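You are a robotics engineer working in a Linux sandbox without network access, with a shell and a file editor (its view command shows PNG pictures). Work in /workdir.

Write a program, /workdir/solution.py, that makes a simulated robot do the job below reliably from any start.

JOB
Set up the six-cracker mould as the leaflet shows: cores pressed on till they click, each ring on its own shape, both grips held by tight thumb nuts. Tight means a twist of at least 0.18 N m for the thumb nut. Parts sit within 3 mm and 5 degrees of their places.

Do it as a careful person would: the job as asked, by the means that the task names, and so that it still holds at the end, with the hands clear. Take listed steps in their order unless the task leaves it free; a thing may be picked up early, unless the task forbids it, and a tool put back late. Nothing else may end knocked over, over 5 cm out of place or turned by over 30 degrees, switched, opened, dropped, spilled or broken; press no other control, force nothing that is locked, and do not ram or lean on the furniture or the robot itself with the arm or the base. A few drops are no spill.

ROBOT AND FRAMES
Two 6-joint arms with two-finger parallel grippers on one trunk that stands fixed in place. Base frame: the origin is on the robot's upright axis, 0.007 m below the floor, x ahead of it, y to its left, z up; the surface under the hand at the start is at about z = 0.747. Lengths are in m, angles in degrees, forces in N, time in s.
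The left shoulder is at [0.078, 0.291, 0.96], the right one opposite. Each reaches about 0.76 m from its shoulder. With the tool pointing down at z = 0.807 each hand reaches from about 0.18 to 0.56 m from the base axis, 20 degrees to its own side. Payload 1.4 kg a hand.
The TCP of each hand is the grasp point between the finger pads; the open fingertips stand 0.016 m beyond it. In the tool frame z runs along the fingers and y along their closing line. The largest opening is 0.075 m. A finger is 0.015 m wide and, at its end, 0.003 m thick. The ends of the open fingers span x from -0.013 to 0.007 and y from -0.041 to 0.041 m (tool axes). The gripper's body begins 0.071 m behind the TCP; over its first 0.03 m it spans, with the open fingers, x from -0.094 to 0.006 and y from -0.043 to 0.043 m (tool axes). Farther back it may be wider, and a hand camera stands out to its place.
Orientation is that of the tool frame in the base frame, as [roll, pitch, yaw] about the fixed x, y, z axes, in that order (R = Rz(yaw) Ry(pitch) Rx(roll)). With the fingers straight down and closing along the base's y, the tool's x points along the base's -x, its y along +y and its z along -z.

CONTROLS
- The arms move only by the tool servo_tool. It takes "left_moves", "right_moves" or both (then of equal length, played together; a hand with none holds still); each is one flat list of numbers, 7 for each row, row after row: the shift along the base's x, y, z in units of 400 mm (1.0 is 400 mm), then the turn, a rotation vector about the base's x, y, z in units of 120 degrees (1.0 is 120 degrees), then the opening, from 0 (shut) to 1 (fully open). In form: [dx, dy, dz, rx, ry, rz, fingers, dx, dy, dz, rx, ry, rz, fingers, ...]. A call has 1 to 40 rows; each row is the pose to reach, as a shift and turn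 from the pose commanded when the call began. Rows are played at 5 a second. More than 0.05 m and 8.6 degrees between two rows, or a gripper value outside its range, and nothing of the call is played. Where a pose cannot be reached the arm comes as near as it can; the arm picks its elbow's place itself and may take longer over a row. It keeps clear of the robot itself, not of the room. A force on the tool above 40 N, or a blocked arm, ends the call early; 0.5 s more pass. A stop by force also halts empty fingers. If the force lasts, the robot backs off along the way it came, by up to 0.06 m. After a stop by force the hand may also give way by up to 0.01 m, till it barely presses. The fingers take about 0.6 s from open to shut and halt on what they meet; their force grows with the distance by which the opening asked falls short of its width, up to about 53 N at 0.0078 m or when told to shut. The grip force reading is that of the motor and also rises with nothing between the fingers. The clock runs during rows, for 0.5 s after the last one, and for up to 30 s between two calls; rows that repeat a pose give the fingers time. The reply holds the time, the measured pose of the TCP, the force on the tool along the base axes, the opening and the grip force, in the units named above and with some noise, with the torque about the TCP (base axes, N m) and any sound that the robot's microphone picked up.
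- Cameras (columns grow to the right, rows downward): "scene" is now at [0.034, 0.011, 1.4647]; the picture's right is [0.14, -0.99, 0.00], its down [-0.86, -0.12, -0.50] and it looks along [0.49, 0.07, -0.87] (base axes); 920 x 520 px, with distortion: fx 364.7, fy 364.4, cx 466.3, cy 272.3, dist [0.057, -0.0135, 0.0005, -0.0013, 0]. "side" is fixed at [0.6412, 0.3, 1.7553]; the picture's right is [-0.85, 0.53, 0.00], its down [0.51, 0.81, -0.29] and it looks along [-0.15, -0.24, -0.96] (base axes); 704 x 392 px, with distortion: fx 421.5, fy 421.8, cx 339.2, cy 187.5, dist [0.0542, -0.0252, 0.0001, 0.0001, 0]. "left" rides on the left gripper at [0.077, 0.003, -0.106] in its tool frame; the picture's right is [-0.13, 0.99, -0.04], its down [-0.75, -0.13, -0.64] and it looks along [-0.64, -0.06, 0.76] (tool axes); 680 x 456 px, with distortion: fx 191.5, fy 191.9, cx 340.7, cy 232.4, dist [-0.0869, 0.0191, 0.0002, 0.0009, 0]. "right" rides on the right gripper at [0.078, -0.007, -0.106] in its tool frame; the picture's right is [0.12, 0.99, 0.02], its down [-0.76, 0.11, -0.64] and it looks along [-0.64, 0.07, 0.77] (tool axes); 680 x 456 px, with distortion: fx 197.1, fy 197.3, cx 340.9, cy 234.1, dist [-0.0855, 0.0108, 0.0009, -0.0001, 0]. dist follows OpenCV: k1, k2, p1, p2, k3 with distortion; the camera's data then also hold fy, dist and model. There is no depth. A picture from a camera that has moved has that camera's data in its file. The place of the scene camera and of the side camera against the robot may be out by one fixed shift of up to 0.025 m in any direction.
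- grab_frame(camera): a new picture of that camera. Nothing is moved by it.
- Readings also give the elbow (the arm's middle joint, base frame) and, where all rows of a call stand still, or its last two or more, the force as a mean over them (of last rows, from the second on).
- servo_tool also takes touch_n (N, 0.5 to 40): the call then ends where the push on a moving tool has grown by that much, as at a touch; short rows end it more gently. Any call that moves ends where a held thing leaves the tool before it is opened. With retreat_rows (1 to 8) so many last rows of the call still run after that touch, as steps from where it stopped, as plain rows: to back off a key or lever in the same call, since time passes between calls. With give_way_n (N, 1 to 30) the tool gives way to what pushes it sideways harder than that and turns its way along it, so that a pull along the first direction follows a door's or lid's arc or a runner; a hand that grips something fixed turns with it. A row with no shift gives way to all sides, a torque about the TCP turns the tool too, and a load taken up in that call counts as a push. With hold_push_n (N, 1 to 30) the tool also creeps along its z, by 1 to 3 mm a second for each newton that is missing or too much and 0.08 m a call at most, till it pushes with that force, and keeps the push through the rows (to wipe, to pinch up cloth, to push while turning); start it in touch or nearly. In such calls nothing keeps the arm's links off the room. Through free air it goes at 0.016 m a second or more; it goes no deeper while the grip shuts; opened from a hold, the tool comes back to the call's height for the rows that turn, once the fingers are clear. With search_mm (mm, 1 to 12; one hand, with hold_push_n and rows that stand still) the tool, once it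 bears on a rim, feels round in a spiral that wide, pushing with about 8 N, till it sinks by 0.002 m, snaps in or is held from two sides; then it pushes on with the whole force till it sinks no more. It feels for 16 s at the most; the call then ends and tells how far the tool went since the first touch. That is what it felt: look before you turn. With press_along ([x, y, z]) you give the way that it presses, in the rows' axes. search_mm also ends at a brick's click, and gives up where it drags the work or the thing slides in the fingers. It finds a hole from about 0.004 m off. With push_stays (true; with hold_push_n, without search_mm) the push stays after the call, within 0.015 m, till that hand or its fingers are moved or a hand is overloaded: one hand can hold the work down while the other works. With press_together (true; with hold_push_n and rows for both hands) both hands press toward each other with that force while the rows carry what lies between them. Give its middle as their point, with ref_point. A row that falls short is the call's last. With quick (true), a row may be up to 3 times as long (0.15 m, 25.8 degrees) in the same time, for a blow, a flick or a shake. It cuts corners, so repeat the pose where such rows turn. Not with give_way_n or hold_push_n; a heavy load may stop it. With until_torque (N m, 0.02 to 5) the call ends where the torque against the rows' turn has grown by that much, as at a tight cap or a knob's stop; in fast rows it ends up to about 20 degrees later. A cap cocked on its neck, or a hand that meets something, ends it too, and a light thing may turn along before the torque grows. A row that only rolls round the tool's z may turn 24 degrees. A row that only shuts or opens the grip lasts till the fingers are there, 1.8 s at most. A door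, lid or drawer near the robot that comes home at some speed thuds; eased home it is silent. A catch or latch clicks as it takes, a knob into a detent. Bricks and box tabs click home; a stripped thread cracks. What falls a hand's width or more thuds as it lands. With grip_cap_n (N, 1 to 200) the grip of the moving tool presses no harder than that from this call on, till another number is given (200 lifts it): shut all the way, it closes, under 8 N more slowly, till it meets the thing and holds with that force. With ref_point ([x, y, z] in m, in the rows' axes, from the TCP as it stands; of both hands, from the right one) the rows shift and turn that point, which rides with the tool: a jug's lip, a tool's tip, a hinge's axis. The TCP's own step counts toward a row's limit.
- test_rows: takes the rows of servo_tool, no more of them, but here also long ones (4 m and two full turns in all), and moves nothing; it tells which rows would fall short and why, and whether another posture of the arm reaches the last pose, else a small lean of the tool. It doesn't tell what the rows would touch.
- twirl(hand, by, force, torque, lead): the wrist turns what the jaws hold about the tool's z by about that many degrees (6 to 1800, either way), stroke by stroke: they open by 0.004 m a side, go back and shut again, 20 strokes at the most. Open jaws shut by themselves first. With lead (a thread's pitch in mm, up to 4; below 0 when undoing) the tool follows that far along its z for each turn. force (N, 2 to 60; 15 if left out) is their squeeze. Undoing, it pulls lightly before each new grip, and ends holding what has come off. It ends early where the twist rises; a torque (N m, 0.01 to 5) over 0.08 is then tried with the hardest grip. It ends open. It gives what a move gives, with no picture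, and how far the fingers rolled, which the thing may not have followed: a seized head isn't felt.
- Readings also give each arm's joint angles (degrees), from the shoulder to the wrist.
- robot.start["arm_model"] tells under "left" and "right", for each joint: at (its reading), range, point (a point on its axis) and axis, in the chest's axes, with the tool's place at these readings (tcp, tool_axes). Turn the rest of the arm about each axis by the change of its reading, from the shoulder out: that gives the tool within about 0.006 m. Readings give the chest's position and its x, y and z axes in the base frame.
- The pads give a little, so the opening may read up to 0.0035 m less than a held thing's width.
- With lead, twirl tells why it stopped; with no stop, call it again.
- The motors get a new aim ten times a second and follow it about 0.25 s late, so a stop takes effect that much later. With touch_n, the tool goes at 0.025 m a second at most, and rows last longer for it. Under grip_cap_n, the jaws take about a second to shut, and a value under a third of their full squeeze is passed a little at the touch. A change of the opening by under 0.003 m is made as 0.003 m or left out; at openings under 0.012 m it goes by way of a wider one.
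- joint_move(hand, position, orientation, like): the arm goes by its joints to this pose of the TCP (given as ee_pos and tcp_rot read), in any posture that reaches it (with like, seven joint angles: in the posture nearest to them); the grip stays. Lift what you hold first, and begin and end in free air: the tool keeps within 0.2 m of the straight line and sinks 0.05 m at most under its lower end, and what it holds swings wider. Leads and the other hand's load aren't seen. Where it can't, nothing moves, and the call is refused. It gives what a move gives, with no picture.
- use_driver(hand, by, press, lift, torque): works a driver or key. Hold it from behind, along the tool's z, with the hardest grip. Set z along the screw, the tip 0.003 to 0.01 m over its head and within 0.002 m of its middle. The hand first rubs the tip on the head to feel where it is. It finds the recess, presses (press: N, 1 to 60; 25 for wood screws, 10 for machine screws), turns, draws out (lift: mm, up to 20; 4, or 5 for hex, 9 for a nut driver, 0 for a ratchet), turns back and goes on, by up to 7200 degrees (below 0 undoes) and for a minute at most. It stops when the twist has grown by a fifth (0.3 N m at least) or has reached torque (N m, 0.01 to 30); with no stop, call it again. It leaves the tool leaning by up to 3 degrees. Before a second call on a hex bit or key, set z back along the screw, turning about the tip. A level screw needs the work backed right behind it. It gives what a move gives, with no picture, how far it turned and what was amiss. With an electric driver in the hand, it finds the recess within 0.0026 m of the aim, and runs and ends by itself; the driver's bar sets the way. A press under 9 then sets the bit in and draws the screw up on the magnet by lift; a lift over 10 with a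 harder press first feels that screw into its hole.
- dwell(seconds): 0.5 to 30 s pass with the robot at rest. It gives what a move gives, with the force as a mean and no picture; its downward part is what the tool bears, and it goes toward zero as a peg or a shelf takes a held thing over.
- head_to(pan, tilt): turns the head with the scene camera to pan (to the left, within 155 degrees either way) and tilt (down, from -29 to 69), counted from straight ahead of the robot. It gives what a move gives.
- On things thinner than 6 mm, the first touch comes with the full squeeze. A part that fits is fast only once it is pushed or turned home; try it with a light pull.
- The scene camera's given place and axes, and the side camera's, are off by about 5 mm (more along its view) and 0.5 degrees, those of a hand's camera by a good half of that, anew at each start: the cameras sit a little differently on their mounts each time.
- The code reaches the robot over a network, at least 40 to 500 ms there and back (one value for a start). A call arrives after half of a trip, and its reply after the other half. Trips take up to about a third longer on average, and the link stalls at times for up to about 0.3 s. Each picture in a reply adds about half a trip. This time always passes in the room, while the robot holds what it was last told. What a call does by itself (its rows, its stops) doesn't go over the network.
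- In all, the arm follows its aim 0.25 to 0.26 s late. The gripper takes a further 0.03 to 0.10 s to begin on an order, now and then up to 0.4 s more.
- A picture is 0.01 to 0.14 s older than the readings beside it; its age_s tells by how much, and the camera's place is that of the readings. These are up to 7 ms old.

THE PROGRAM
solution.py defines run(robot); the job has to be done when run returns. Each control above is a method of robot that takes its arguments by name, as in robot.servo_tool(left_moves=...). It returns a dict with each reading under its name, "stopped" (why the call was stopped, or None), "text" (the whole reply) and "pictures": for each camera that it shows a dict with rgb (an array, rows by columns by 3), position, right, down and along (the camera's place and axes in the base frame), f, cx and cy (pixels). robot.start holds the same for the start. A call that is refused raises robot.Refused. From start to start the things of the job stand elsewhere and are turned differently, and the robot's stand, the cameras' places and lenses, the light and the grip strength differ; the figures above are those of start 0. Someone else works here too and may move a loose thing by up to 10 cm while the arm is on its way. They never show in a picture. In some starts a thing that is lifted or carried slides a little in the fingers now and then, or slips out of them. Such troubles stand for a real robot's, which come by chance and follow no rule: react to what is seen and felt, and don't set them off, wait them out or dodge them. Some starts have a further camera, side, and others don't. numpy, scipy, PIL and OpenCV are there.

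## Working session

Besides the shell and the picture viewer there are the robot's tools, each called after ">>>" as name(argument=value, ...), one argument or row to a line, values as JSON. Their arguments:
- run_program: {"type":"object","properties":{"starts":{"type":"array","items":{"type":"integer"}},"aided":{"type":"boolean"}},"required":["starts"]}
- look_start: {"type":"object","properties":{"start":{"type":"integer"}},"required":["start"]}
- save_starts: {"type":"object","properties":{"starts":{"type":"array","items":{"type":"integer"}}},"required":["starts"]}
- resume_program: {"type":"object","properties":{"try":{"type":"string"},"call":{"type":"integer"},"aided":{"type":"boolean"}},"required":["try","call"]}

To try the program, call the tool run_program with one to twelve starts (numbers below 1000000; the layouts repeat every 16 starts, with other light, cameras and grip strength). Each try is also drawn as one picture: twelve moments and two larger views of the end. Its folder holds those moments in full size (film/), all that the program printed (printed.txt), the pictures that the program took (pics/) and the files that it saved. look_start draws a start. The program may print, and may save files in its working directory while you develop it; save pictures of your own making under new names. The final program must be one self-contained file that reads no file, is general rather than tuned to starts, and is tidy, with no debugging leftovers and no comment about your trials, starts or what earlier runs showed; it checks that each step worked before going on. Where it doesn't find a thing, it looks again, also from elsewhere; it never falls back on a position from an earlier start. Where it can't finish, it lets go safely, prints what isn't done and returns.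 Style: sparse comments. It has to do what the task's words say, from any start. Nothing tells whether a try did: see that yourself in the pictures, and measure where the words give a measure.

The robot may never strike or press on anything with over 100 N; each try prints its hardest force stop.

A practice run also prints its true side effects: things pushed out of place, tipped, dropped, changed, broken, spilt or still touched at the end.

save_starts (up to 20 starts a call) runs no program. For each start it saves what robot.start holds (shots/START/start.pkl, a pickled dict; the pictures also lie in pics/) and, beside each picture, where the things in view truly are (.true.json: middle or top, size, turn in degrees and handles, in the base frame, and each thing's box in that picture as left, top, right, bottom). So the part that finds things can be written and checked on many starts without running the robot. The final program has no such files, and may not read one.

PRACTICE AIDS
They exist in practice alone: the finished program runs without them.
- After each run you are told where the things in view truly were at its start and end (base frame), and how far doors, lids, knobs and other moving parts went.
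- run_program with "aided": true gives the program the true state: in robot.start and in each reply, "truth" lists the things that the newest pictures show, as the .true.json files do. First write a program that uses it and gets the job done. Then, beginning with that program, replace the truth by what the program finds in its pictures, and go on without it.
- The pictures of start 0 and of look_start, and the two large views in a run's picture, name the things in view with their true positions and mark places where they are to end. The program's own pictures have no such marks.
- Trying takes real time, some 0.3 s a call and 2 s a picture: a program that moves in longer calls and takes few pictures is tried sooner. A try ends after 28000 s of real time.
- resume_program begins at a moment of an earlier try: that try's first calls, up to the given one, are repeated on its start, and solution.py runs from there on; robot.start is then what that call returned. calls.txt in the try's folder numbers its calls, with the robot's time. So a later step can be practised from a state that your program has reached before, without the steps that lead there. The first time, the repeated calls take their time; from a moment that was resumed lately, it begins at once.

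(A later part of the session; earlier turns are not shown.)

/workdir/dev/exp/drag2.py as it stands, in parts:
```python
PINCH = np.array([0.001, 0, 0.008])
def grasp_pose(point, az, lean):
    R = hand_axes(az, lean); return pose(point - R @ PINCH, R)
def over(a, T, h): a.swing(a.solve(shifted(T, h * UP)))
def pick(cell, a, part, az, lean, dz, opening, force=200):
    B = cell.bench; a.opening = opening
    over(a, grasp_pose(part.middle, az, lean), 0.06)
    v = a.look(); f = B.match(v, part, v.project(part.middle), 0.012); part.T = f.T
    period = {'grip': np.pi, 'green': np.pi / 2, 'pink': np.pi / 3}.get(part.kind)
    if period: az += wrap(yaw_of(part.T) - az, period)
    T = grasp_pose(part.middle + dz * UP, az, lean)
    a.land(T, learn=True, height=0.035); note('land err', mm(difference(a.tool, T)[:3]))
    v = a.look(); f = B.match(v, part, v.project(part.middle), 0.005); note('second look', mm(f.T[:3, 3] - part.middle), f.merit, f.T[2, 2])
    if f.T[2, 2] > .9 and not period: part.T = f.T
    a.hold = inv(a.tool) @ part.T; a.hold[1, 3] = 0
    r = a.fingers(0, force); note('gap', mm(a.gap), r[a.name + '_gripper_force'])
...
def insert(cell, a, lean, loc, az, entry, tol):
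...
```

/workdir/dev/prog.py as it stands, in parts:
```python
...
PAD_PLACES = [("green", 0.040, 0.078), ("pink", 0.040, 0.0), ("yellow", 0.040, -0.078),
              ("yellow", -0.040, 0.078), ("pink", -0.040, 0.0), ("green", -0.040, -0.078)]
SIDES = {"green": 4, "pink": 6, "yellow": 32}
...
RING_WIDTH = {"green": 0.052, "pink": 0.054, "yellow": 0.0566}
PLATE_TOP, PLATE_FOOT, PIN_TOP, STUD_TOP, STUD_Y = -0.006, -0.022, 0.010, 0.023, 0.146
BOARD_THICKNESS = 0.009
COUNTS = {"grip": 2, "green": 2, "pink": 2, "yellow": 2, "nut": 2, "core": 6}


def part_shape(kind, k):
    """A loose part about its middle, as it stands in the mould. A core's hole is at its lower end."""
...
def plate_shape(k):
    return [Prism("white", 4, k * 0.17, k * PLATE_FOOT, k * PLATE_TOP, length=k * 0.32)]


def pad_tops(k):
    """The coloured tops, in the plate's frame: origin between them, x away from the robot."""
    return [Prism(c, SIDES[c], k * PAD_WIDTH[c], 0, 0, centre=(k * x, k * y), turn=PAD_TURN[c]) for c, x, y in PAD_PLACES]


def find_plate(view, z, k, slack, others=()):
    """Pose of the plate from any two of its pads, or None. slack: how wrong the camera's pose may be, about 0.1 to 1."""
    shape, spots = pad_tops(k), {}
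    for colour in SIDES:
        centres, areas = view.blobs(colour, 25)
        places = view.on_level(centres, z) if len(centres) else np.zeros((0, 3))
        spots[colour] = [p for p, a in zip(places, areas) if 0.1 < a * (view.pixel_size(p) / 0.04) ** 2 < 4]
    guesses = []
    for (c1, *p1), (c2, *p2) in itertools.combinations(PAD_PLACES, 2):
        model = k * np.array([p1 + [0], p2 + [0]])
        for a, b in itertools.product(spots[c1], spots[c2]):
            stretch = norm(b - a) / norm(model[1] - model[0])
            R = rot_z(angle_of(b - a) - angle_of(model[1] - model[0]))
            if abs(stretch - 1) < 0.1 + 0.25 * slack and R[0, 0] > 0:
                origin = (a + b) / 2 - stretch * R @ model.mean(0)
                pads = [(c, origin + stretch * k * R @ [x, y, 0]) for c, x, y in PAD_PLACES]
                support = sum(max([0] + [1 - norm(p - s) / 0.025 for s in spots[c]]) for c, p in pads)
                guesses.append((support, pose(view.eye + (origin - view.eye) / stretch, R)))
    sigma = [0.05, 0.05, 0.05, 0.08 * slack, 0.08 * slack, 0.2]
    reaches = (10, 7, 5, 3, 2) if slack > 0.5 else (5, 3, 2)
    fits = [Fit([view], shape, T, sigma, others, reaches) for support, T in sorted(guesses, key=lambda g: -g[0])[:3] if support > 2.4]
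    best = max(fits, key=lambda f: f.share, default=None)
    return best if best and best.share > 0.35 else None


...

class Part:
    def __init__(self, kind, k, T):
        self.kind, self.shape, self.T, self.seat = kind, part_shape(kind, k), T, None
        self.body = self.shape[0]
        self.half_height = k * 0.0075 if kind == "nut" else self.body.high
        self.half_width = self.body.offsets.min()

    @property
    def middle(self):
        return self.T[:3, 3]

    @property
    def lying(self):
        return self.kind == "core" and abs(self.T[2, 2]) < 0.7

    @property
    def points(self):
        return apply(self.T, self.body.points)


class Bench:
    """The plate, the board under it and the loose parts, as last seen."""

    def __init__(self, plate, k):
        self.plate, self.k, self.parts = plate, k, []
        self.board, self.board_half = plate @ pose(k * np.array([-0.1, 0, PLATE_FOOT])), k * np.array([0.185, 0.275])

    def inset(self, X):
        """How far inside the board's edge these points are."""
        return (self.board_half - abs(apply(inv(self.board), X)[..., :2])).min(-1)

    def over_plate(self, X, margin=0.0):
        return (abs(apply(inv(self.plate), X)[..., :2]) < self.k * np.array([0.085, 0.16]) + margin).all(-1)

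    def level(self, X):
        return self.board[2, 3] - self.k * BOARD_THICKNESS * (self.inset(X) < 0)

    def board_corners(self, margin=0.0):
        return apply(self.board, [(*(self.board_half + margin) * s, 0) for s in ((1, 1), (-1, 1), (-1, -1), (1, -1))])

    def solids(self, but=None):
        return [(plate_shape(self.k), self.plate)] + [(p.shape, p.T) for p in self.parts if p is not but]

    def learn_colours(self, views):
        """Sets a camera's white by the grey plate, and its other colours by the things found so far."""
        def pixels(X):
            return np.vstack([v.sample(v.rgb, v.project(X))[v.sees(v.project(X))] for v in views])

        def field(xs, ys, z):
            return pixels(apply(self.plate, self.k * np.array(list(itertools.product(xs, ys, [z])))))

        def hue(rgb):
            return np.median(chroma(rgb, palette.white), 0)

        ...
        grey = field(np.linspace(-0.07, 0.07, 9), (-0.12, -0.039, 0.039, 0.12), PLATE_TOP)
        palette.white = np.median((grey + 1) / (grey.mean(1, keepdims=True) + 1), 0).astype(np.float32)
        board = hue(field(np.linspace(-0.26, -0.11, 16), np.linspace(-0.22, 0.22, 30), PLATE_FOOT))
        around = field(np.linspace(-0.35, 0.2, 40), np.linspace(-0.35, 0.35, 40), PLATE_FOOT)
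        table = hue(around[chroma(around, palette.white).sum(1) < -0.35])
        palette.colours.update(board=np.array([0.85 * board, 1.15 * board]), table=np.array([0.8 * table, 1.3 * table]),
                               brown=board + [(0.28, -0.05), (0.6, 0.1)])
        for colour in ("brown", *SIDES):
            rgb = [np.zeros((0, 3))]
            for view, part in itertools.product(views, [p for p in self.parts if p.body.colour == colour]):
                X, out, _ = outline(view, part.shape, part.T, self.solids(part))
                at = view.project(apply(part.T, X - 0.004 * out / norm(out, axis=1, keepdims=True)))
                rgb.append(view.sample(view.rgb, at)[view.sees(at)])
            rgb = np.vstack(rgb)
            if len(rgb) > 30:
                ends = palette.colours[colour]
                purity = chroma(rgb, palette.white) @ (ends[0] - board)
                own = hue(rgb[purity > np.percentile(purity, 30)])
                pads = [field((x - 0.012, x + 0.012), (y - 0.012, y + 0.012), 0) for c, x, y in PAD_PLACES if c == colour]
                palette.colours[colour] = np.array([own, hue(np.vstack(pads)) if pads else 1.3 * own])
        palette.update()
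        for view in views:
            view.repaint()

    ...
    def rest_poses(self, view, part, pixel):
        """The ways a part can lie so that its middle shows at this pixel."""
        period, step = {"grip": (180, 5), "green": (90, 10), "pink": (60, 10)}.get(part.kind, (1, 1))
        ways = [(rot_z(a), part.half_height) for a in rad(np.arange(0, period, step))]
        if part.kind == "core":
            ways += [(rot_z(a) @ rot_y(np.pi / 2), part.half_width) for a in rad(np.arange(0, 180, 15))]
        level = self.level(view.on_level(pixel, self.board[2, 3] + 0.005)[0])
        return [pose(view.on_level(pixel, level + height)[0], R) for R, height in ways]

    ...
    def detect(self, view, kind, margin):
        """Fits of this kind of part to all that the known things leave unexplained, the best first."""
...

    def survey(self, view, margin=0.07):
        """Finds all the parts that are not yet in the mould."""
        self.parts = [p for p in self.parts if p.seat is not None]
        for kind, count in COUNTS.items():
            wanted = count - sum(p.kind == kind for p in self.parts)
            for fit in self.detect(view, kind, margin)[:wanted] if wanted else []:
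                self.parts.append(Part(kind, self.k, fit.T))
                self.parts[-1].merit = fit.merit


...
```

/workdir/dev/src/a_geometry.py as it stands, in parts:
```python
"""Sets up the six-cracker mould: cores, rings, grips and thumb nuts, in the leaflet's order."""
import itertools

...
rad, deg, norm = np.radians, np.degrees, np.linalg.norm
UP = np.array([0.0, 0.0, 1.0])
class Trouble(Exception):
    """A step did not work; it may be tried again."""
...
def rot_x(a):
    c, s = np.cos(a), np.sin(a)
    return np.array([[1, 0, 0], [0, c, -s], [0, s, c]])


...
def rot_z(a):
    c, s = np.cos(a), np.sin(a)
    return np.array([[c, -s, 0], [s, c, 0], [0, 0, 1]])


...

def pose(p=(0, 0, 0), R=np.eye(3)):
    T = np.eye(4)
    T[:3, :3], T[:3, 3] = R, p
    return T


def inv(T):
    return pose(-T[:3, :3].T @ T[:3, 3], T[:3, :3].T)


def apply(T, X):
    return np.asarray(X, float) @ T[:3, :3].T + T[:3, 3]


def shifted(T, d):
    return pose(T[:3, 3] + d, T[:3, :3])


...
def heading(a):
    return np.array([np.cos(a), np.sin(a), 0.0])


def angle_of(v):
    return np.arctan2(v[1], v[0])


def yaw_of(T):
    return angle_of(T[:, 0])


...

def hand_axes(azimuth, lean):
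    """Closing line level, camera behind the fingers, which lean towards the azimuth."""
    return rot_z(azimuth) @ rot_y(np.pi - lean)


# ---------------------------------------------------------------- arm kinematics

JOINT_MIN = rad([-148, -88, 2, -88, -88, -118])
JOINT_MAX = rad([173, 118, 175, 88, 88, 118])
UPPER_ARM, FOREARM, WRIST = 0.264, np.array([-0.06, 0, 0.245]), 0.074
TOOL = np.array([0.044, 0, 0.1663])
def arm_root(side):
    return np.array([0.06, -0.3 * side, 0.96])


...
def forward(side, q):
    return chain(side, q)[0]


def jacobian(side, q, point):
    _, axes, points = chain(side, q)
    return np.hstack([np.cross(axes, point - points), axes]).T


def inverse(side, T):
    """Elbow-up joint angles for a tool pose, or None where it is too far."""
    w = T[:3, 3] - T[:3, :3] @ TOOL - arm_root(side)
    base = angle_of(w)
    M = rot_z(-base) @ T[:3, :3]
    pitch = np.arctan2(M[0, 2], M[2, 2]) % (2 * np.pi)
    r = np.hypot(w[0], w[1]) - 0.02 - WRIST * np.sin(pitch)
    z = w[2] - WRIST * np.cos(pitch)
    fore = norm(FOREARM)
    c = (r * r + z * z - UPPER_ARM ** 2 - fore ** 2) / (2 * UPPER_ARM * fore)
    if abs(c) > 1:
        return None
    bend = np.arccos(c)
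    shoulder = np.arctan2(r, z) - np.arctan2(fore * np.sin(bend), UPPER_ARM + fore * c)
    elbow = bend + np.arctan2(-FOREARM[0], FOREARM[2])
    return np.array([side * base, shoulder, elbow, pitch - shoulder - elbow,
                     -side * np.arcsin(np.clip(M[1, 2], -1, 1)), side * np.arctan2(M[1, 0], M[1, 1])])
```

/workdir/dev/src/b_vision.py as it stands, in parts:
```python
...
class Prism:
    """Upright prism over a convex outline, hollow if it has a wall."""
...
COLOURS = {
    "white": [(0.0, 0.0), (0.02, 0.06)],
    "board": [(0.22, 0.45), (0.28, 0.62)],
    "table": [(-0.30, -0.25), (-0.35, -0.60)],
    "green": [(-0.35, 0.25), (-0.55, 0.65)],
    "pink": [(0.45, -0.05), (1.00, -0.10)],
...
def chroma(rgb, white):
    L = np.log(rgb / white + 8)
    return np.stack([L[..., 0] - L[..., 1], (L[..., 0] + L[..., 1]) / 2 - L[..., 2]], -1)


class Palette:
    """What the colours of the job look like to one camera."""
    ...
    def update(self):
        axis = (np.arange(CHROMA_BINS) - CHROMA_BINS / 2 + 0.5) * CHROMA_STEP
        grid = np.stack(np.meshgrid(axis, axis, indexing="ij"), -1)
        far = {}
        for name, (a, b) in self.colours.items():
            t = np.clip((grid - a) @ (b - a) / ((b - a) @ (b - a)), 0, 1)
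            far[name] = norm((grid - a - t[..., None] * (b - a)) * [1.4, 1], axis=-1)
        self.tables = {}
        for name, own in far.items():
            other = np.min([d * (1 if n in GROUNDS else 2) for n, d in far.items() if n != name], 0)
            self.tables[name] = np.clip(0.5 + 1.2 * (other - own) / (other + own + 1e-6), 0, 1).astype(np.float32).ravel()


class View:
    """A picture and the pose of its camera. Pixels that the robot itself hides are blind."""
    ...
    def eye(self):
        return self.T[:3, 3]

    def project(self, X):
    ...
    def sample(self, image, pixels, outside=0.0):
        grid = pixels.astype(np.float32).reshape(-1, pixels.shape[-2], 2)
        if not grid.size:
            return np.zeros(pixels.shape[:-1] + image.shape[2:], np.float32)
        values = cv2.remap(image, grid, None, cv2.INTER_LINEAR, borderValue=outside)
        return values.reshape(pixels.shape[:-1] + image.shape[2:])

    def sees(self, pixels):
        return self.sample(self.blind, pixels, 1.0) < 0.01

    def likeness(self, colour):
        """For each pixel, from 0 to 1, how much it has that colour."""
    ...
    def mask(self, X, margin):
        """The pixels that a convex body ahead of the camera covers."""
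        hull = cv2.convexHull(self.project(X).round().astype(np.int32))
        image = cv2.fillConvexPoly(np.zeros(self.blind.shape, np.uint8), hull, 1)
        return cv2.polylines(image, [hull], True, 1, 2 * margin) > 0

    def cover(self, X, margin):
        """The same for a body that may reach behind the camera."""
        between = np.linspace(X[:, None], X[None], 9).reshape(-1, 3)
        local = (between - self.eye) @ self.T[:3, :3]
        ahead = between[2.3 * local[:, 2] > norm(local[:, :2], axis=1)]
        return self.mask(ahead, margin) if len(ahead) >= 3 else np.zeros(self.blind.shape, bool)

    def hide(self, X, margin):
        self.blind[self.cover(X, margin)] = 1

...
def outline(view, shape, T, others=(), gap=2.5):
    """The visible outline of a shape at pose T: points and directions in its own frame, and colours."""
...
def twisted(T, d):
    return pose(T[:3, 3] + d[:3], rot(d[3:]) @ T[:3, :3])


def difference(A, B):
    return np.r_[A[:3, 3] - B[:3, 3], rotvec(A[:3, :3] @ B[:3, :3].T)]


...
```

View /workdir/dev/t.png

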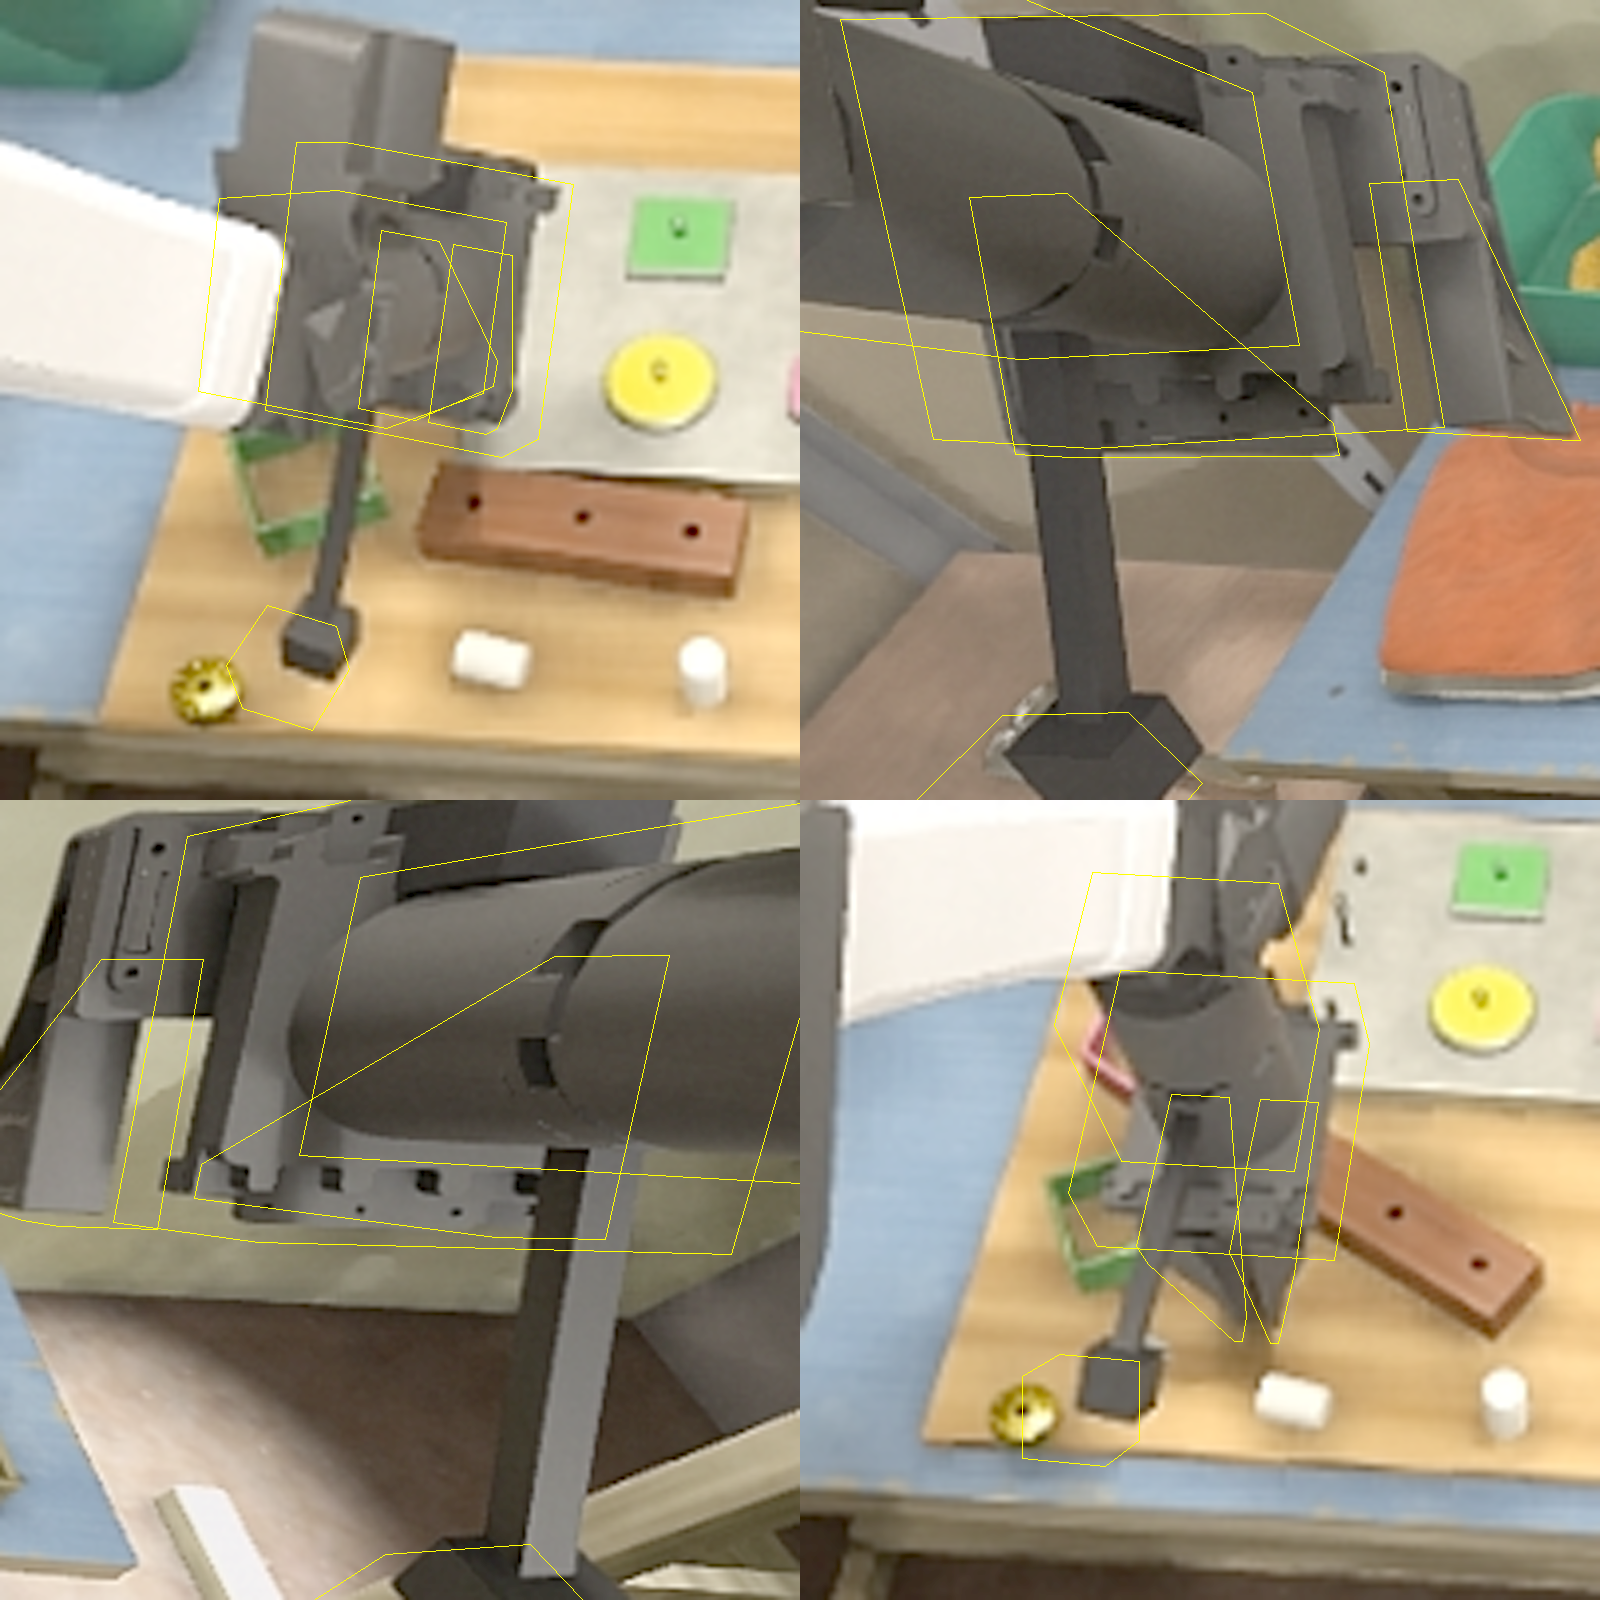

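```bash
cd /workdir && cp -r dev/src dev/src_v1 && python3 - <<'EOF'
import re
def sub(f,a,b,n=1):
    s=open(f).read(); assert a in s,(f,a); open(f,'w').write(s.replace(a,b,n))
def between(f,a,z,b):
    s=open(f).read(); i=s.index(a); j=s.index(z,i) if z else len(s); open(f,'w').write(s[:i]+b+s[j:])
open('dev/ed.py','w').write('''def sub(f,a,b,n=1):
    f='/workdir/dev/src/'+f+'.py'; s=open(f).read(); assert a in s,(f,a); assert n!=1 or s.count(a)==1,('many',f,a); open(f,'w').write(s.replace(a,b))
def between(f,a,z,b):
    f='/workdir/dev/src/'+f+'.py'; s=open(f).read(); i=s.index(a); j=s.index(z,i) if z else len(s); open(f,'w').write(s[:i]+b+s[j:])
''')
f='dev/src/a_geometry.py'
between(f,'def pose(','def inv(','''def pose(p=(0, 0, 0), R=np.eye(3)):
    T = np.zeros(np.broadcast_shapes(np.shape(p)[:-1], R.shape[:-2]) + (4, 4))
    T[..., :3, :3], T[..., :3, 3], T[..., 3, 3] = R, p, 1
    return T


''')
sub(f,'return pose(T[:3, 3] + d, T[:3, :3])','return pose(T[..., :3, 3] + d, T[..., :3, :3])')
between(f,'def hand_axes','# ---------------------------------------------------------------- arm kin','''PINCH = np.array([0.001, 0, 0.008])


def hand_pose(point, azimuth, lean, roll=0.0):
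    """The hand that pinches at a point: fingers leaning towards the azimuth, camera behind them. Takes arrays."""
    angles = np.stack(np.broadcast_arrays(azimuth, np.pi - lean, roll), -1)
    R = Rotation.from_euler("ZYZ", angles.reshape(-1, 3)).as_matrix().reshape(angles.shape + (3,))
    return pose(point - R @ PINCH, R)


def azimuth_of(T):
    return angle_of(T[:, 1]) - np.pi / 2


''')
between(f,'def inverse(',None,'''def inverse(side, T):
    """Elbow-up joint angles for one or many tool poses; NaN where a pose is too far."""
    x, y, z = np.moveaxis(T[..., :3, 3] - T[..., :3, :3] @ TOOL - arm_root(side), -1, 0)
    base = np.arctan2(y, x)
    c, s = np.cos(base)[..., None], np.sin(base)[..., None]
    ahead, across = c * T[..., 0, :3] + s * T[..., 1, :3], c * T[..., 1, :3] - s * T[..., 0, :3]
    pitch = np.arctan2(ahead[..., 2], T[..., 2, 2]) % (2 * np.pi)
    r, z = np.hypot(x, y) - 0.02 - WRIST * np.sin(pitch), z - WRIST * np.cos(pitch)
    fore = norm(FOREARM)
    c = (r * r + z * z - UPPER_ARM ** 2 - fore ** 2) / (2 * UPPER_ARM * fore)
    bend = np.arccos(np.where(abs(c) <= 1, c, np.nan))
    shoulder = np.arctan2(r, z) - np.arctan2(fore * np.sin(bend), UPPER_ARM + fore * c)
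    elbow = bend + np.arctan2(-FOREARM[0], FOREARM[2])
    return np.stack([side * base, shoulder, elbow, pitch - shoulder - elbow, -side * np.arcsin(np.clip(across[..., 2], -1, 1)),
                     side * np.arctan2(across[..., 0], across[..., 1])], -1)
''')
sub(f,'JOINT_MIN = rad([-148, -88, 2, -88, -88, -118])\nJOINT_MAX = rad([173, 118, 175, 88, 88, 118])','JOINT_MIN = rad([-120, -45, 24, -87, -87, -117])\nJOINT_MAX = rad([120, 115, 160, 87, 87, 117])')
f='dev/src/b_vision.py'
sub(f,'''        for name, (a, b) in self.colours.items():
            t = np.clip((grid - a) @ (b - a) / ((b - a) @ (b - a)), 0, 1)
            far[name] = norm((grid - a - t[..., None] * (b - a)) * [1.4, 1], axis=-1)
''','''        for name, shades in self.colours.items():
            for a, b in zip(shades, shades[1:]):
                t = np.clip((grid - a) @ (b - a) / ((b - a) @ (b - a) + 1e-9), 0, 1)
                far[name] = np.minimum(far.get(name, np.inf), norm((grid - a - t[..., None] * (b - a)) * [1.4, 1], axis=-1))
''')
EOF
cat > dev/src/d_arm.py <<'EOF'


# ---------------------------------------------------------------- arms

STIFFNESS = np.array([80.0, 80, 80, 10, 10, 10])
FULL_GAP = 0.075
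SLIDING_LAG = rad([0.24, 0.8, 0.2, 0.2, 0.38, 0.34])
FINGER = np.array([(0.007, 0, 0.015), (-0.004, 0, 0.015), (0.007, 0.003, 0.015), (0.009, 0.022, -0.057),
                   (0.009, 0.023, -0.072), (0.009, 0, -0.072), (-0.06, 0, -0.07), (-0.06, 0.023, -0.07)])
PALM = np.array(list(itertools.product((0.008, -0.09), (-0.045, 0.045), (-0.068, -0.11))))
WRIST_BLOCK = np.array(list(itertools.product((-0.012, -0.075), (-0.032, 0.032), (-0.10, -0.19))))


def weight_torques(q):
    """Rough torque of gravity on the pitching joints and the wrist."""
    upper, fore, hand = q[1], q[1] + q[2], q[1] + q[2] + q[3]
    wrist = 1.3 * np.sin(hand) - 0.07 * np.cos(hand)
    elbow = wrist + 4.1 * np.sin(fore - 0.24)
    return np.array([0, elbow + 7 * np.sin(upper), elbow, wrist, 0.5 * np.sin(q[4]) * np.cos(hand), 0])


def camera_pose(picture):
    u, _, v = np.linalg.svd(np.array([picture["right"], picture["down"], picture["along"]], float).T)
    return pose(picture["position"], u @ v)


def servo(paths, may_stop=False, **options):
    """Plays a list of joint aims for each of one or two arms."""
    arms = list(paths)
    for first in range(0, len(paths[arms[0]]), 40):
        moves = {arm.name + "_moves": arm.rows(paths[arm][first:first + 40]) for arm in arms}
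        reply = arms[0].robot.servo_tool(**moves, **options)
        for arm in arms:
            arm.aim = np.array(paths[arm][first:first + 40][-1])
            arm.read(reply)
            if reply["stopped"]:
                arm.aim, arm.aim_known = arm.q.copy(), False
        if reply["stopped"]:
            if not may_stop:
                raise Trouble(reply["stopped"])
            break
    return reply


class Arm:
    """One arm. Its joints are soft: aim is what they are told, q what the motors read, tool where the hand truly is."""

    def __init__(self, robot, name):
        self.robot, self.name, self.side = robot, name, {"left": -1, "right": 1}[name]
        self.root = arm_root(self.side)
        self.errors, self.lag = np.zeros(24), SLIDING_LAG.copy()
        self.held, self.hold = None, None
        self.palette, self.mount = Palette(), None
        self.read(robot.start)
        self.aim, self.aim_known = self.q.copy(), False
        self.opening = FULL_GAP

    def read(self, reply):
        def value(key):
            return np.array(reply[f"{self.name}_{key}"], float)

        q = rad(np.delete(value("joint angles"), 2) - [0, 0, 0, 0, 90, 0])
        T = pose(value("ee_pos"), Rotation.from_euler("xyz", value("tcp_rot"), degrees=True).as_matrix())
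        weight = np.array([10.0, 10, 10, 1, 1, 1])
        A = np.vstack([jacobian(self.side, q, T[:3, 3]) * weight[:, None], np.eye(6)])
        self.q = q + np.linalg.lstsq(A, np.r_[weight * difference(T, forward(self.side, q)), np.zeros(6)], rcond=None)[0]
        self.gap, self.twist = float(value("finger_gap")), value("torque")[2]

    @property
    def drive(self):
        return np.clip((self.aim - self.q) / rad(0.1), -1, 1)

    @property
    def camera_mount(self):
        return twisted(self.mount, self.errors[6:12])

    def joint_error(self, q, drive):
        """True angles minus readings: offsets, backlash and bending under the arm's weight."""
        offset, _, backlash, bending = self.errors.reshape(4, 6)
        return offset - backlash * drive + bending * weight_torques(q)

    def true_pose(self, q, drive=0):
        return forward(self.side, q + self.joint_error(q, drive))

    @property
    def tool(self):
        return self.true_pose(self.q, self.drive)

    def pinch_jacobian(self, q):
        return jacobian(self.side, q + self.joint_error(q, 0), apply(self.true_pose(q), PINCH))[:3]

    def bearing(self, point):
        return angle_of(point[:3] - self.root)

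    def distance(self, point):
        return norm((point[:3] - self.root)[:2])

    def spare(self, T):
        """The angle left to the nearest joint limit at each of these poses."""
        q = inverse(self.side, T) - self.errors[:6]
        return np.nan_to_num((np.minimum(q - JOINT_MIN, JOINT_MAX - q) * [1, 1, 0.5, 1, 1, 1]).min(-1), nan=-1.0)

    def solve(self, T, drive=0):
        if self.spare(T) < rad(-2.5):
            raise Trouble("a pose is out of reach")
        q = inverse(self.side, T)
        return q - self.joint_error(q, drive)

    def rows(self, path):
        start = forward(self.side, self.aim)
        steps = [difference(forward(self.side, q), start) for q in path]
        return [float(x) for d in steps for x in (*d[:3] / 0.4, *deg(d[3:]) / 120, self.opening / FULL_GAP)]

    def line(self, start, end, speed=0.2, least=1):
        """Joint aims from start to end, at up to speed metres a second and easing in and out."""
        poses = [forward(self.side, q) for q in np.linspace(start, end, 9)]
        steps = np.array([difference(b, a) for a, b in zip(poses, poses[1:])])
        length = 8 * max(norm(steps[:, :3], axis=1).max(), 0.3 * norm(steps[:, 3:], axis=1).max())
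        count = max(int(np.ceil(1.25 * length / (0.2 * speed))), least)
        return [start + (t - 0.25 * np.sin(2 * np.pi * t) / (2 * np.pi)) * (end - start) for t in np.arange(1, count + 1) / count]

    def reset_aim(self):
        """After a stop the aim is unknown; a joint move to where the arm stands sets it anew."""
        if self.aim_known:
            return
        T = forward(self.side, self.q)
        try:
            reply = self.robot.joint_move(hand=self.name, position=T[:3, 3].tolist(),
                                          orientation=Rotation.from_matrix(T[:3, :3]).as_euler("xyz", degrees=True).tolist())
        except self.robot.Refused:
            return
        self.aim, self.aim_known = self.q.copy(), not reply["stopped"]
        self.read(reply)

    def swing(self, *stations, speed=0.2):
        self.reset_aim()
        return servo({self: [q for a, b in zip((self.aim,) + stations, stations) for q in self.line(a, b, speed)]})

    def descent(self, q):
        """A step of the joints that lowers the pinch straight by 3 cm with every joint turning, so that none sticks."""
        J, step, give = self.pinch_jacobian(q), rad([1.0, 2.8, 2.3, 0, 0, 2.0]), np.array([0.01, 1, 1, 100, 100, 0.01])
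        return step + give * (J.T @ np.linalg.solve(J * give @ J.T, -0.03 * UP - J @ step))

    def above(self, q, height):
        for _ in range(3):
            q = q - self.descent(q) * height / 0.09
        return q

    def land(self, T, height=0.03, free=False):
        """Comes down to a pose from straight above it, allowing for the joints' friction. free: it meets nothing there."""
        self.reset_aim()
        way = np.clip(self.descent(self.solve(T)) / (2 * self.lag), -1, 1)
        goal = self.solve(T, way)
        path = self.line(self.aim, self.above(goal, height), 0.1, 4 if abs(self.gap - self.opening) > 0.01 and not self.held else 2)
        path += [self.above(goal, h) + way * self.lag for h in np.linspace(height, 0, int(height / 0.0075 + 1.5))[1:]]
        servo({self: path})
        if free:
            self.lag = np.clip(self.lag + 0.15 * way * (goal - self.q), 0.4 * SLIDING_LAG, 1.8 * SLIDING_LAG)

    def rise(self, height):
        self.reset_aim()
        way = np.clip(self.descent(self.q) / (2 * self.lag), -1, 1)
        servo({self: [self.above(self.q, h) - way * self.lag for h in np.linspace(0, height, int(height / 0.01 + 2))[1:]]})

    def pushing(self, q, force):
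        """The aim at which the arm, held up at q, bears straight down with this force."""
        return q - self.pinch_jacobian(q)[2] * force / STIFFNESS

    def bear(self, q, force):
        return servo({self: self.line(self.aim, self.pushing(q, force), 0.1, 3)})

    def tracing(self, poses, force=0):
        """Aims that lead the hand through these poses against its friction."""
        qs = np.array([self.solve(T) for T in poses])
        ways = np.clip(np.gradient(qs, axis=0) / rad(0.1), -1, 1)
        path = [self.pushing(q, force) + way * self.lag for q, way in zip(qs, ways)]
        return self.line(self.aim, path[0]) + path[1:]

    def fingers(self, opening, force=200):
        self.opening = float(np.clip(opening, 0, FULL_GAP))
        servo({self: [self.aim] * 3}, grip_cap_n=force)

    def shoot(self):
        picture = self.robot.grab_frame(camera=self.name)["pictures"][self.name]
        if self.mount is None:
            self.mount = inv(forward(self.side, self.q)) @ camera_pose(picture)
        return picture, self.q, self.drive, self.gap

    def view(self, picture, q, drive, gap):
        tool = self.true_pose(q, drive)
        view = View(picture, tool @ self.camera_mount, self.palette)
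        view.tool = tool
        for side in (-1, 1):
            view.hide(apply(tool, (FINGER + [0, gap / 2, 0]) * [1, side, 1]), 2)
        for block in (PALM, WRIST_BLOCK):
            view.hide(apply(tool, block), 4)
        return view

    def look(self):
        return self.view(*self.shoot())
EOF
python3 - <<'EOF'
import sys; sys.path.insert(0,'/workdir/dev')
from ed import *
sub('c_parts','PLATE_TOP, PLATE_FOOT, PIN_TOP, STUD_TOP, STUD_Y = -0.006, -0.022, 0.010, 0.023, 0.146\n',
'PLATE_TOP, PLATE_FOOT, PIN_TOP, STUD_TOP, STUD_Y, DOWEL_X = -0.006, -0.022, 0.010, 0.025, 0.146, 0.045\n')
sub('c_parts','''"nut": 2, "core": 6}
''','''"nut": 2, "core": 6}
SYMMETRY = {"grip": 180, "green": 90, "pink": 60}
''')
sub('c_parts','def find_plate(','''def plate_fittings(k):
    """What stands on the plate: pads, pins, dowels and studs."""
    posts = [(x, y, PIN_TOP) for _, x, y in PAD_PLACES]
    posts += [(x, y, PIN_TOP if x else STUD_TOP) for x in (-DOWEL_X, 0, DOWEL_X) for y in (-STUD_Y, STUD_Y)]
    return pad_tops(k) + [Prism("white", 8, k * 0.006, 0, k * top, centre=(k * x, k * y)) for x, y, top in posts]


class Part:
    def __init__(self, kind, k, T):
        self.kind, self.shape, self.T = kind, part_shape(kind, k), T
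        self.body = self.shape[0]
        self.half_height = k * 0.0075 if kind == "nut" else self.body.high
        self.half_width = self.body.offsets.min()
        self.bulk = self.body.points * [1, 1, 0] + np.sign(self.body.points) * self.half_height * UP
        self.pinch = UP * (0.0105 - self.half_height if kind == "nut" else 0.003)
        self.azimuths = rad(np.arange(0, 360, SYMMETRY.get(kind, 15)))
        self.seat, self.inspected = None, kind != "core"

    @property
    def middle(self):
        return self.T[:3, 3]

    @property
    def lying(self):
        return abs(self.T[2, 2]) < 0.5

    @property
    def upright(self):
        return self.T[2, 2] >= 0.5

    @property
    def points(self):
        return apply(self.T, self.bulk)


class Seat:
    """Where a part goes on the plate. It meets its pin, pad or stud at entry above that, and is clear of all at clear."""

    def __init__(self, kind, k, place, entry, clear):
        self.kind, self.place, self.entry, self.clear = kind, pose(k * np.array(place)), k * entry, k * clear
        self.part, self.done = None, False

    def __str__(self):
        x, y = np.sign(self.place[:2, 3]).astype(int)
        return f"{['', 'far ', 'near '][x]}{['middle', 'left', 'right'][y]} {self.kind}{' ring' * (self.kind in SIDES)}"


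def leaflet_steps(k):
    return [[Seat("core", k, (x, y, 0.013), 0.010, 0.010) for _, x, y in PAD_PLACES],
            [Seat(colour, k, (x, y, 0.004), 0.006, 0.032) for colour, x, y in PAD_PLACES],
            [Seat("grip", k, (0, y, 0.004), 0.031, 0.031) for y in (STUD_Y, -STUD_Y)],
            [Seat("nut", k, (0, y, 0.0265), 0.006, 0.006) for y in (STUD_Y, -STUD_Y)]]


def find_plate(''')
between('f_bench','class Part:','class Bench','''MAP_CELL, MAP_SIZE = 0.0015, 700


''')
sub('f_bench','''k * np.array([0.185, 0.275])
''','''k * np.array([0.185, 0.275])
        self.steps = leaflet_steps(k)
        self.corner, self.clutter = self.board[:3, 3] - MAP_CELL * MAP_SIZE / 2, None

    @property
    def seats(self):
        return [seat for step in self.steps for seat in step]

    @property
    def loose(self):
        return [part for part in self.parts if part.seat is None]

    @property
    def table(self):
        return self.board[2, 3] - self.k * BOARD_THICKNESS

    def move_plate(self, T):
        self.plate = pose([*T[:2, 3], self.plate[2, 3]], rot_z(yaw_of(T)))
        for seat in self.seats:
            if seat.part:
                seat.part.T = self.plate @ seat.place
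''')
sub('f_bench','return self.board[2, 3] - self.k * BOARD_THICKNESS * (self.inset(X) < 0)','return np.where(self.inset(X) < 0, self.table, self.board[2, 3])')
between('f_bench','''            rgb = [np.zeros((0, 3))]''','''        palette.update()''','''            rgb = [np.zeros((0, 3))]
            for view, part in itertools.product(views, [p for p in self.parts if p.body.colour == colour]):
                X, out, _ = outline(view, part.shape, part.T, self.solids(part))
                X = X - 0.004 * out / norm(out, axis=1, keepdims=True)
                at = view.project(apply(part.T, X if part.body.wall else np.vstack([X, X / 2])))
                rgb.append(view.sample(view.rgb, at)[view.sees(at)])
            rgb = np.vstack(rgb)
            if len(rgb) > 30:
                purity = chroma(rgb, palette.white) @ (np.mean(COLOURS[colour], 0) - np.mean(COLOURS["board"], 0))
                rgb = rgb[purity > np.percentile(purity, 30 if colour in SIDES else 10)]
                shades = [hue(third) for third in np.array_split(rgb[np.argsort(rgb.sum(1))], 3)]
                pads = [field((x - 0.012, x + 0.012), (y - 0.012, y + 0.012), 0) for c, x, y in PAD_PLACES if c == colour]
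                palette.colours[colour] = np.array(shades + [hue(np.vstack(pads))] if pads else [1.2 * shades[0]] + shades)
''')
sub('f_bench','''        period, step = {"grip": (180, 5), "green": (90, 10), "pink": (60, 10)}.get(part.kind, (1, 1))
        ways = [(rot_z(a), part.half_height) for a in rad(np.arange(0, period, step))]''','''        ways = [(rot_z(a), part.half_height) for a in rad(np.arange(0, SYMMETRY.get(part.kind, 1), 5 if part.kind == "grip" else 10))]''')
between('f_bench','    def survey(',None,'''    def missing(self, kind):
        return COUNTS[kind] - sum(part.kind == kind for part in self.parts)

    def add_missing(self, view, margin, least=0.3):
        for kind in COUNTS:
            for fit in self.detect(view, kind, margin)[:self.missing(kind)] if self.missing(kind) > 0 else []:
                if fit.merit > least:
                    self.parts.append(Part(kind, self.k, fit.T))
                    self.parts[-1].merit = fit.merit  # dev

    def survey(self, view):
        """Finds anew all the parts that are not yet in the mould."""
        before, self.parts = self.loose, [part for part in self.parts if part.seat]
        self.add_missing(view, 0.07)
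        self.add_missing(view, 0.16, 0.45)
        for i, part in enumerate(self.parts):
            same = [p for p in before if p.kind == part.kind == "core" and p.upright and norm(p.middle - part.middle) < 0.006]
            if same and part.upright:
                self.parts[i] = same[0]

    def map_clutter(self, view):
        """What is not bare table counts as low where it lies beside the board, and as tall where it is large and behind it."""
        X = np.dstack([np.moveaxis(np.indices((MAP_SIZE, MAP_SIZE)), 0, -1) * MAP_CELL + self.corner[:2],
                       np.full((MAP_SIZE, MAP_SIZE), self.table)])
        known = view.cover(self.board_corners(0.004), 1)
        for shape, T in self.solids():
            known |= view.mask(apply(T, shape[0].points), 3)
        taken = (view.sample(np.maximum(view.likeness("table"), known), view.project(X)) < 0.5).astype(np.uint8)
        depth = apply(inv(self.board), X)[..., 0] / self.board_half[0]
        remote = self.inset(X) < -0.035
        for part in self.loose:
            remote &= norm((X - part.middle)[..., :2], axis=-1) > part.body.radius + 0.025
        low = (cv2.morphologyEx(taken, cv2.MORPH_OPEN, np.ones((5, 5))) > 0) & (depth > -1)
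        tall = (cv2.morphologyEx(taken, cv2.MORPH_OPEN, np.ones((25, 25))) > 0) & (depth > 0.7)
        trunk = (X[..., 0] < 0.17) & (abs(X[..., 1]) < 0.37)
        self.clutter = self.table + np.select([tall, trunk, low, remote & (depth > -1)], [0.3, 0.16, 0.045, 0.025])

    def relief(self, but=None):
        """The height of the highest thing over each cell of the map."""
        bodies = [self.board_corners()] + [part.points for part in self.parts if part is not but]
        bodies += [apply(self.plate, prism.points) for prism in plate_shape(self.k) + plate_fittings(self.k)]
        heights = np.zeros((MAP_SIZE, MAP_SIZE))
        for X in sorted(bodies, key=lambda X: X[:, 2].max()):
            hull = cv2.convexHull(((X - self.corner)[:, 1::-1] / MAP_CELL).round().astype(np.int32))
            cv2.fillConvexPoly(heights, hull, round(X[:, 2].max(), 3))
        return np.maximum(heights, self.clutter)
''')
EOF
cat > dev/src/g_plan.py <<'EOF'


# ---------------------------------------------------------------- choosing grasps and places

LEANS = rad(np.arange(0, 51, 5))
AZIMUTHS = rad(np.arange(0, 360, 15))
PLAY = np.array([0.010, 0.0065, 0.004])
Move = namedtuple("Move", "cost arm part pick place seat", defaults=[None] * 5)
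NO_MOVE = Move(np.inf)


def cheapest(moves):
    return min(moves, key=lambda move: move.cost, default=NO_MOVE)


def hand_points(arm, opening):
    """Points on the hand, each with the room it needs below and beside it."""
    rows = []
    for back in (0, 0.004, 0.008, 0.013, 0.019, 0.027, 0.037, 0.05, 0.065, 0.085):
        rear, outer = -0.004 - 0.66 * back, opening / 2 + 0.003 + 0.26 * back
        for x, y in ((0.007, opening / 2), (rear, opening / 2), (0.007, outer), (rear / 2, outer), (rear, outer)):
            rows += [(x, side * y, 0.015 - back, 0.04 * back, 0) for side in (-1, 1)]
    rows += [(x, y, -0.071, 0.005, 0.008) for x in (-0.094, -0.07, 0.006) for y in np.linspace(-0.043, 0.043, 5)]
    rows += [(x, y, -0.1, 0.005, 0.008) for x in (-0.094, 0.006) for y in (-0.043, 0, 0.043)]
    for lens in (arm.mount[:3, 3], (0.075, 0, -0.114)):
        rows += [(*lens, 0.015, 0.011), (*lens, 0.008, 0.018)]
    return np.array(rows + [(*-TOOL, 0.055, 0.045)])


def tip_drop(lean):
    """How far the finger tips reach below the pinch."""
    return 0.007 * np.cos(lean) + 0.006 * abs(np.sin(lean))


class Room:
    """For any point over the bench, how far it is sideways from the nearest thing that reaches its height."""

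    def __init__(self, bench, but=None):
        heights = bench.relief(but)
        self.corner, self.levels = bench.corner, np.unique(heights[::2, ::2])
        cells = [cv2.distanceTransform((heights <= z).astype(np.uint8), cv2.DIST_L2, 5) for z in (0, *self.levels)]
        self.fields = (np.minimum(cells, 200) - 0.5) * MAP_CELL

    def free(self, X, below=0.0):
        i, j = np.moveaxis(np.clip((X - self.corner)[..., :2] / MAP_CELL + 0.5, 0, MAP_SIZE - 1).astype(int), -1, 0)
        return self.fields[np.searchsorted(self.levels, X[..., 2] - below), i, j]

    def clearance(self, T, points):
        X = points[:, :3] @ np.swapaxes(T[..., :3, :3], -1, -2) + T[..., None, :3, 3]
        return (self.free(X, points[:, 3]) - points[:, 4]).min(-1)

    def rate(self, arm, T, width):
        """The cost of each hand pose round something of this width, infinite where it won't do, and the opening to use."""
        spare, openings = np.asarray(arm.spare(T)), np.minimum(width + 2 * PLAY, FULL_GAP)
        costs, reached = np.full(spare.shape + PLAY.shape, np.inf), spare > rad(1.5)
        for i, opening in enumerate(openings):
            room = np.minimum(self.clearance(T[reached], hand_points(arm, opening)), PLAY[i])
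            costs[..., i][reached] = np.where(room > 0, 3 * (1 - room / PLAY[0]) ** 4, np.inf)
        return costs.min(-1) + 2 * np.maximum(1 - spare / rad(14), 0) ** 2, openings[costs.argmin(-1)]


def lean_cost(lean):
    return ((lean - rad(20)) / rad(30)) ** 2


def grasps(part, T, leans):
    """Hand poses, by lean and azimuth, that take a part at pose T. A lying one is first taken towards its lower end."""
    leans = np.reshape(leans, (-1, 1))
    if abs(T[2, 2]) >= 0.5:
        level = T if T[2, 2] > 0 else T @ pose(R=rot_x(np.pi))
        return level @ hand_pose(part.pinch, part.azimuths, leans)
    lift = np.maximum(tip_drop(leans) + 0.0012 - part.half_width, 0)[..., None]
    return hand_pose(T[:3, 3] + 0.002 * T[:3, 2] + lift * UP, angle_of(T[:, 2]) + np.array([np.pi, 0]), leans)


class Planner:
    """The ways to move one part, as things lie now."""

    def __init__(self, bench, hands, part, avoid=None):
        self.bench, self.hands, self.part, self.room = bench, hands, part, Room(bench, part)
        xs, ys = (np.arange(-half + 0.02, half - 0.02, 0.012) for half in bench.board_half)
        spots = apply(bench.board, list(itertools.product(xs, ys, [0])))
        around = np.minimum(self.room.free(spots + 0.003 * UP) - part.half_width, bench.inset(spots) - part.half_width + 0.005)
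        good = (around > 0.011) & ~(avoid(spots, part.half_width + 0.006) if avoid else np.False_)
        self.spots, self.crowding = spots[good], 2 * np.maximum(1 - around[good] / 0.04, 0) ** 2

    def rate(self, arm, T):
        return self.room.rate(arm, T, 2 * self.part.half_width)[0]

    def best_by_lean(self, arm, T, leans):
        poses = grasps(self.part, T, leans)
        ahead = poses[..., 1, 1] * np.cos(arm.bearing(T[:3, 3])) - poses[..., 0, 1] * np.sin(arm.bearing(T[:3, 3]))
        costs = self.rate(arm, poses) + 0.3 * (1 - ahead)
        return costs.min(1), poses[np.arange(len(poses)), costs.argmin(1)]

    def to_seat(self, seats):
        moves = []
        for arm in self.hands:
            pick_costs, picks = self.best_by_lean(arm, self.part.T, LEANS)
            for seat in seats:
                costs, places = self.best_by_lean(arm, self.bench.plate @ seat.place, LEANS)
                costs += pick_costs + lean_cost(LEANS)
                moves.append(Move(costs.min(), arm, self.part, picks[costs.argmin()], places[costs.argmin()], seat))
        return cheapest(moves)

    def spot_poses(self, lean, lying):
        height = max(tip_drop(lean) + 0.0012, self.part.half_width) if lying else self.part.half_height + self.part.pinch[2]
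        return hand_pose(self.spots[:, None] + height * UP, AZIMUTHS, lean)

    def handiness(self, takers):
        """For each spot and azimuth, the cost of picking the upright part up again with one of these arms and leans."""
        costs = np.min([self.rate(arm, self.spot_poses(lean, False)) for arm, lean in takers], 0)
        return np.min([np.roll(costs, int(round(a / AZIMUTHS[1])), 1) for a in self.part.azimuths], 0)

    def best_spot(self, arm, lean, lying, later):
        poses = self.spot_poses(lean, lying)
        costs = self.rate(arm, poses) + later + self.crowding[:, None]
        if self.part.kind == "grip":
            axis = self.spots[:, None, None] + np.linspace(-0.055, 0.055, 7)[:, None] * [[heading(a)] for a in AZIMUTHS]
            costs[np.minimum(self.room.free(axis + 0.003 * UP), self.bench.inset(axis)).min(-1) < 0.024] = np.inf
        return (costs.min(), poses.reshape(-1, 4, 4)[costs.argmin()]) if costs.size else (np.inf, None)

    def to_spot(self, takers):
        """A move to a free spot on the board that leaves the part upright, or a step nearer to that."""
        later = self.handiness(takers)
        if self.part.lying:
            return cheapest(move for arm in self.hands for move in self.uprightings(arm, later))
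        moves = []
        for arm in self.hands:
            leans = LEANS[::2] if self.part.upright else rad([45, 50])
            for lean, cost, pick in zip(leans, *self.best_by_lean(arm, self.part.T, leans)):
                if cost < np.inf:
                    more, place = self.best_spot(arm, lean, False, later) if self.part.upright else self.best_spot(arm, rad(-25), True, 0)
                    moves.append(Move(cost + more + lean_cost(lean), arm, self.part, pick, place))
        return cheapest(moves)

    def uprightings(self, arm, later):
        """The hand swings a lying part most of the way up and it rocks the rest; failing that, it is first turned round."""
        leans = np.arange(-40, 56, 5)
        picks = grasps(self.part, self.part.T, rad(leans))
        costs = self.rate(arm, picks)
        stand = functools.cache(lambda lean: self.best_spot(arm, rad(lean), False, later))
        steep = np.min([self.rate(hand, self.spot_poses(rad(45), True)) for hand in self.hands], 0)
        for (i, flipped), cost in np.ndenumerate(costs):
            if cost == np.inf:
                continue
            for rest in (0, 5, 10, 15):
                lean = leans[i] + (90 - rest) * (1 if flipped else -1)
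                if -40 <= lean <= 50:
                    yield Move(cost + stand(lean)[0] + (rest / 14) ** 2, arm, self.part, picks[i, flipped], stand(lean)[1])
            if leans[i] in (-20, 0, 15, 30):
                more, place = self.best_spot(arm, rad(leans[i]), True, np.roll(steep, flipped * len(AZIMUTHS) // 2, 1))
                yield Move(4 + cost + more + lean_cost(rad(leans[i])) / 4, arm, self.part, picks[i, flipped], place)
EOF
sed -i 's/^import itertools$/import functools\nimport itertools\nfrom collections import namedtuple/' dev/src/a_geometry.py; python3 --version
```

```text
Python 3.13.15
```

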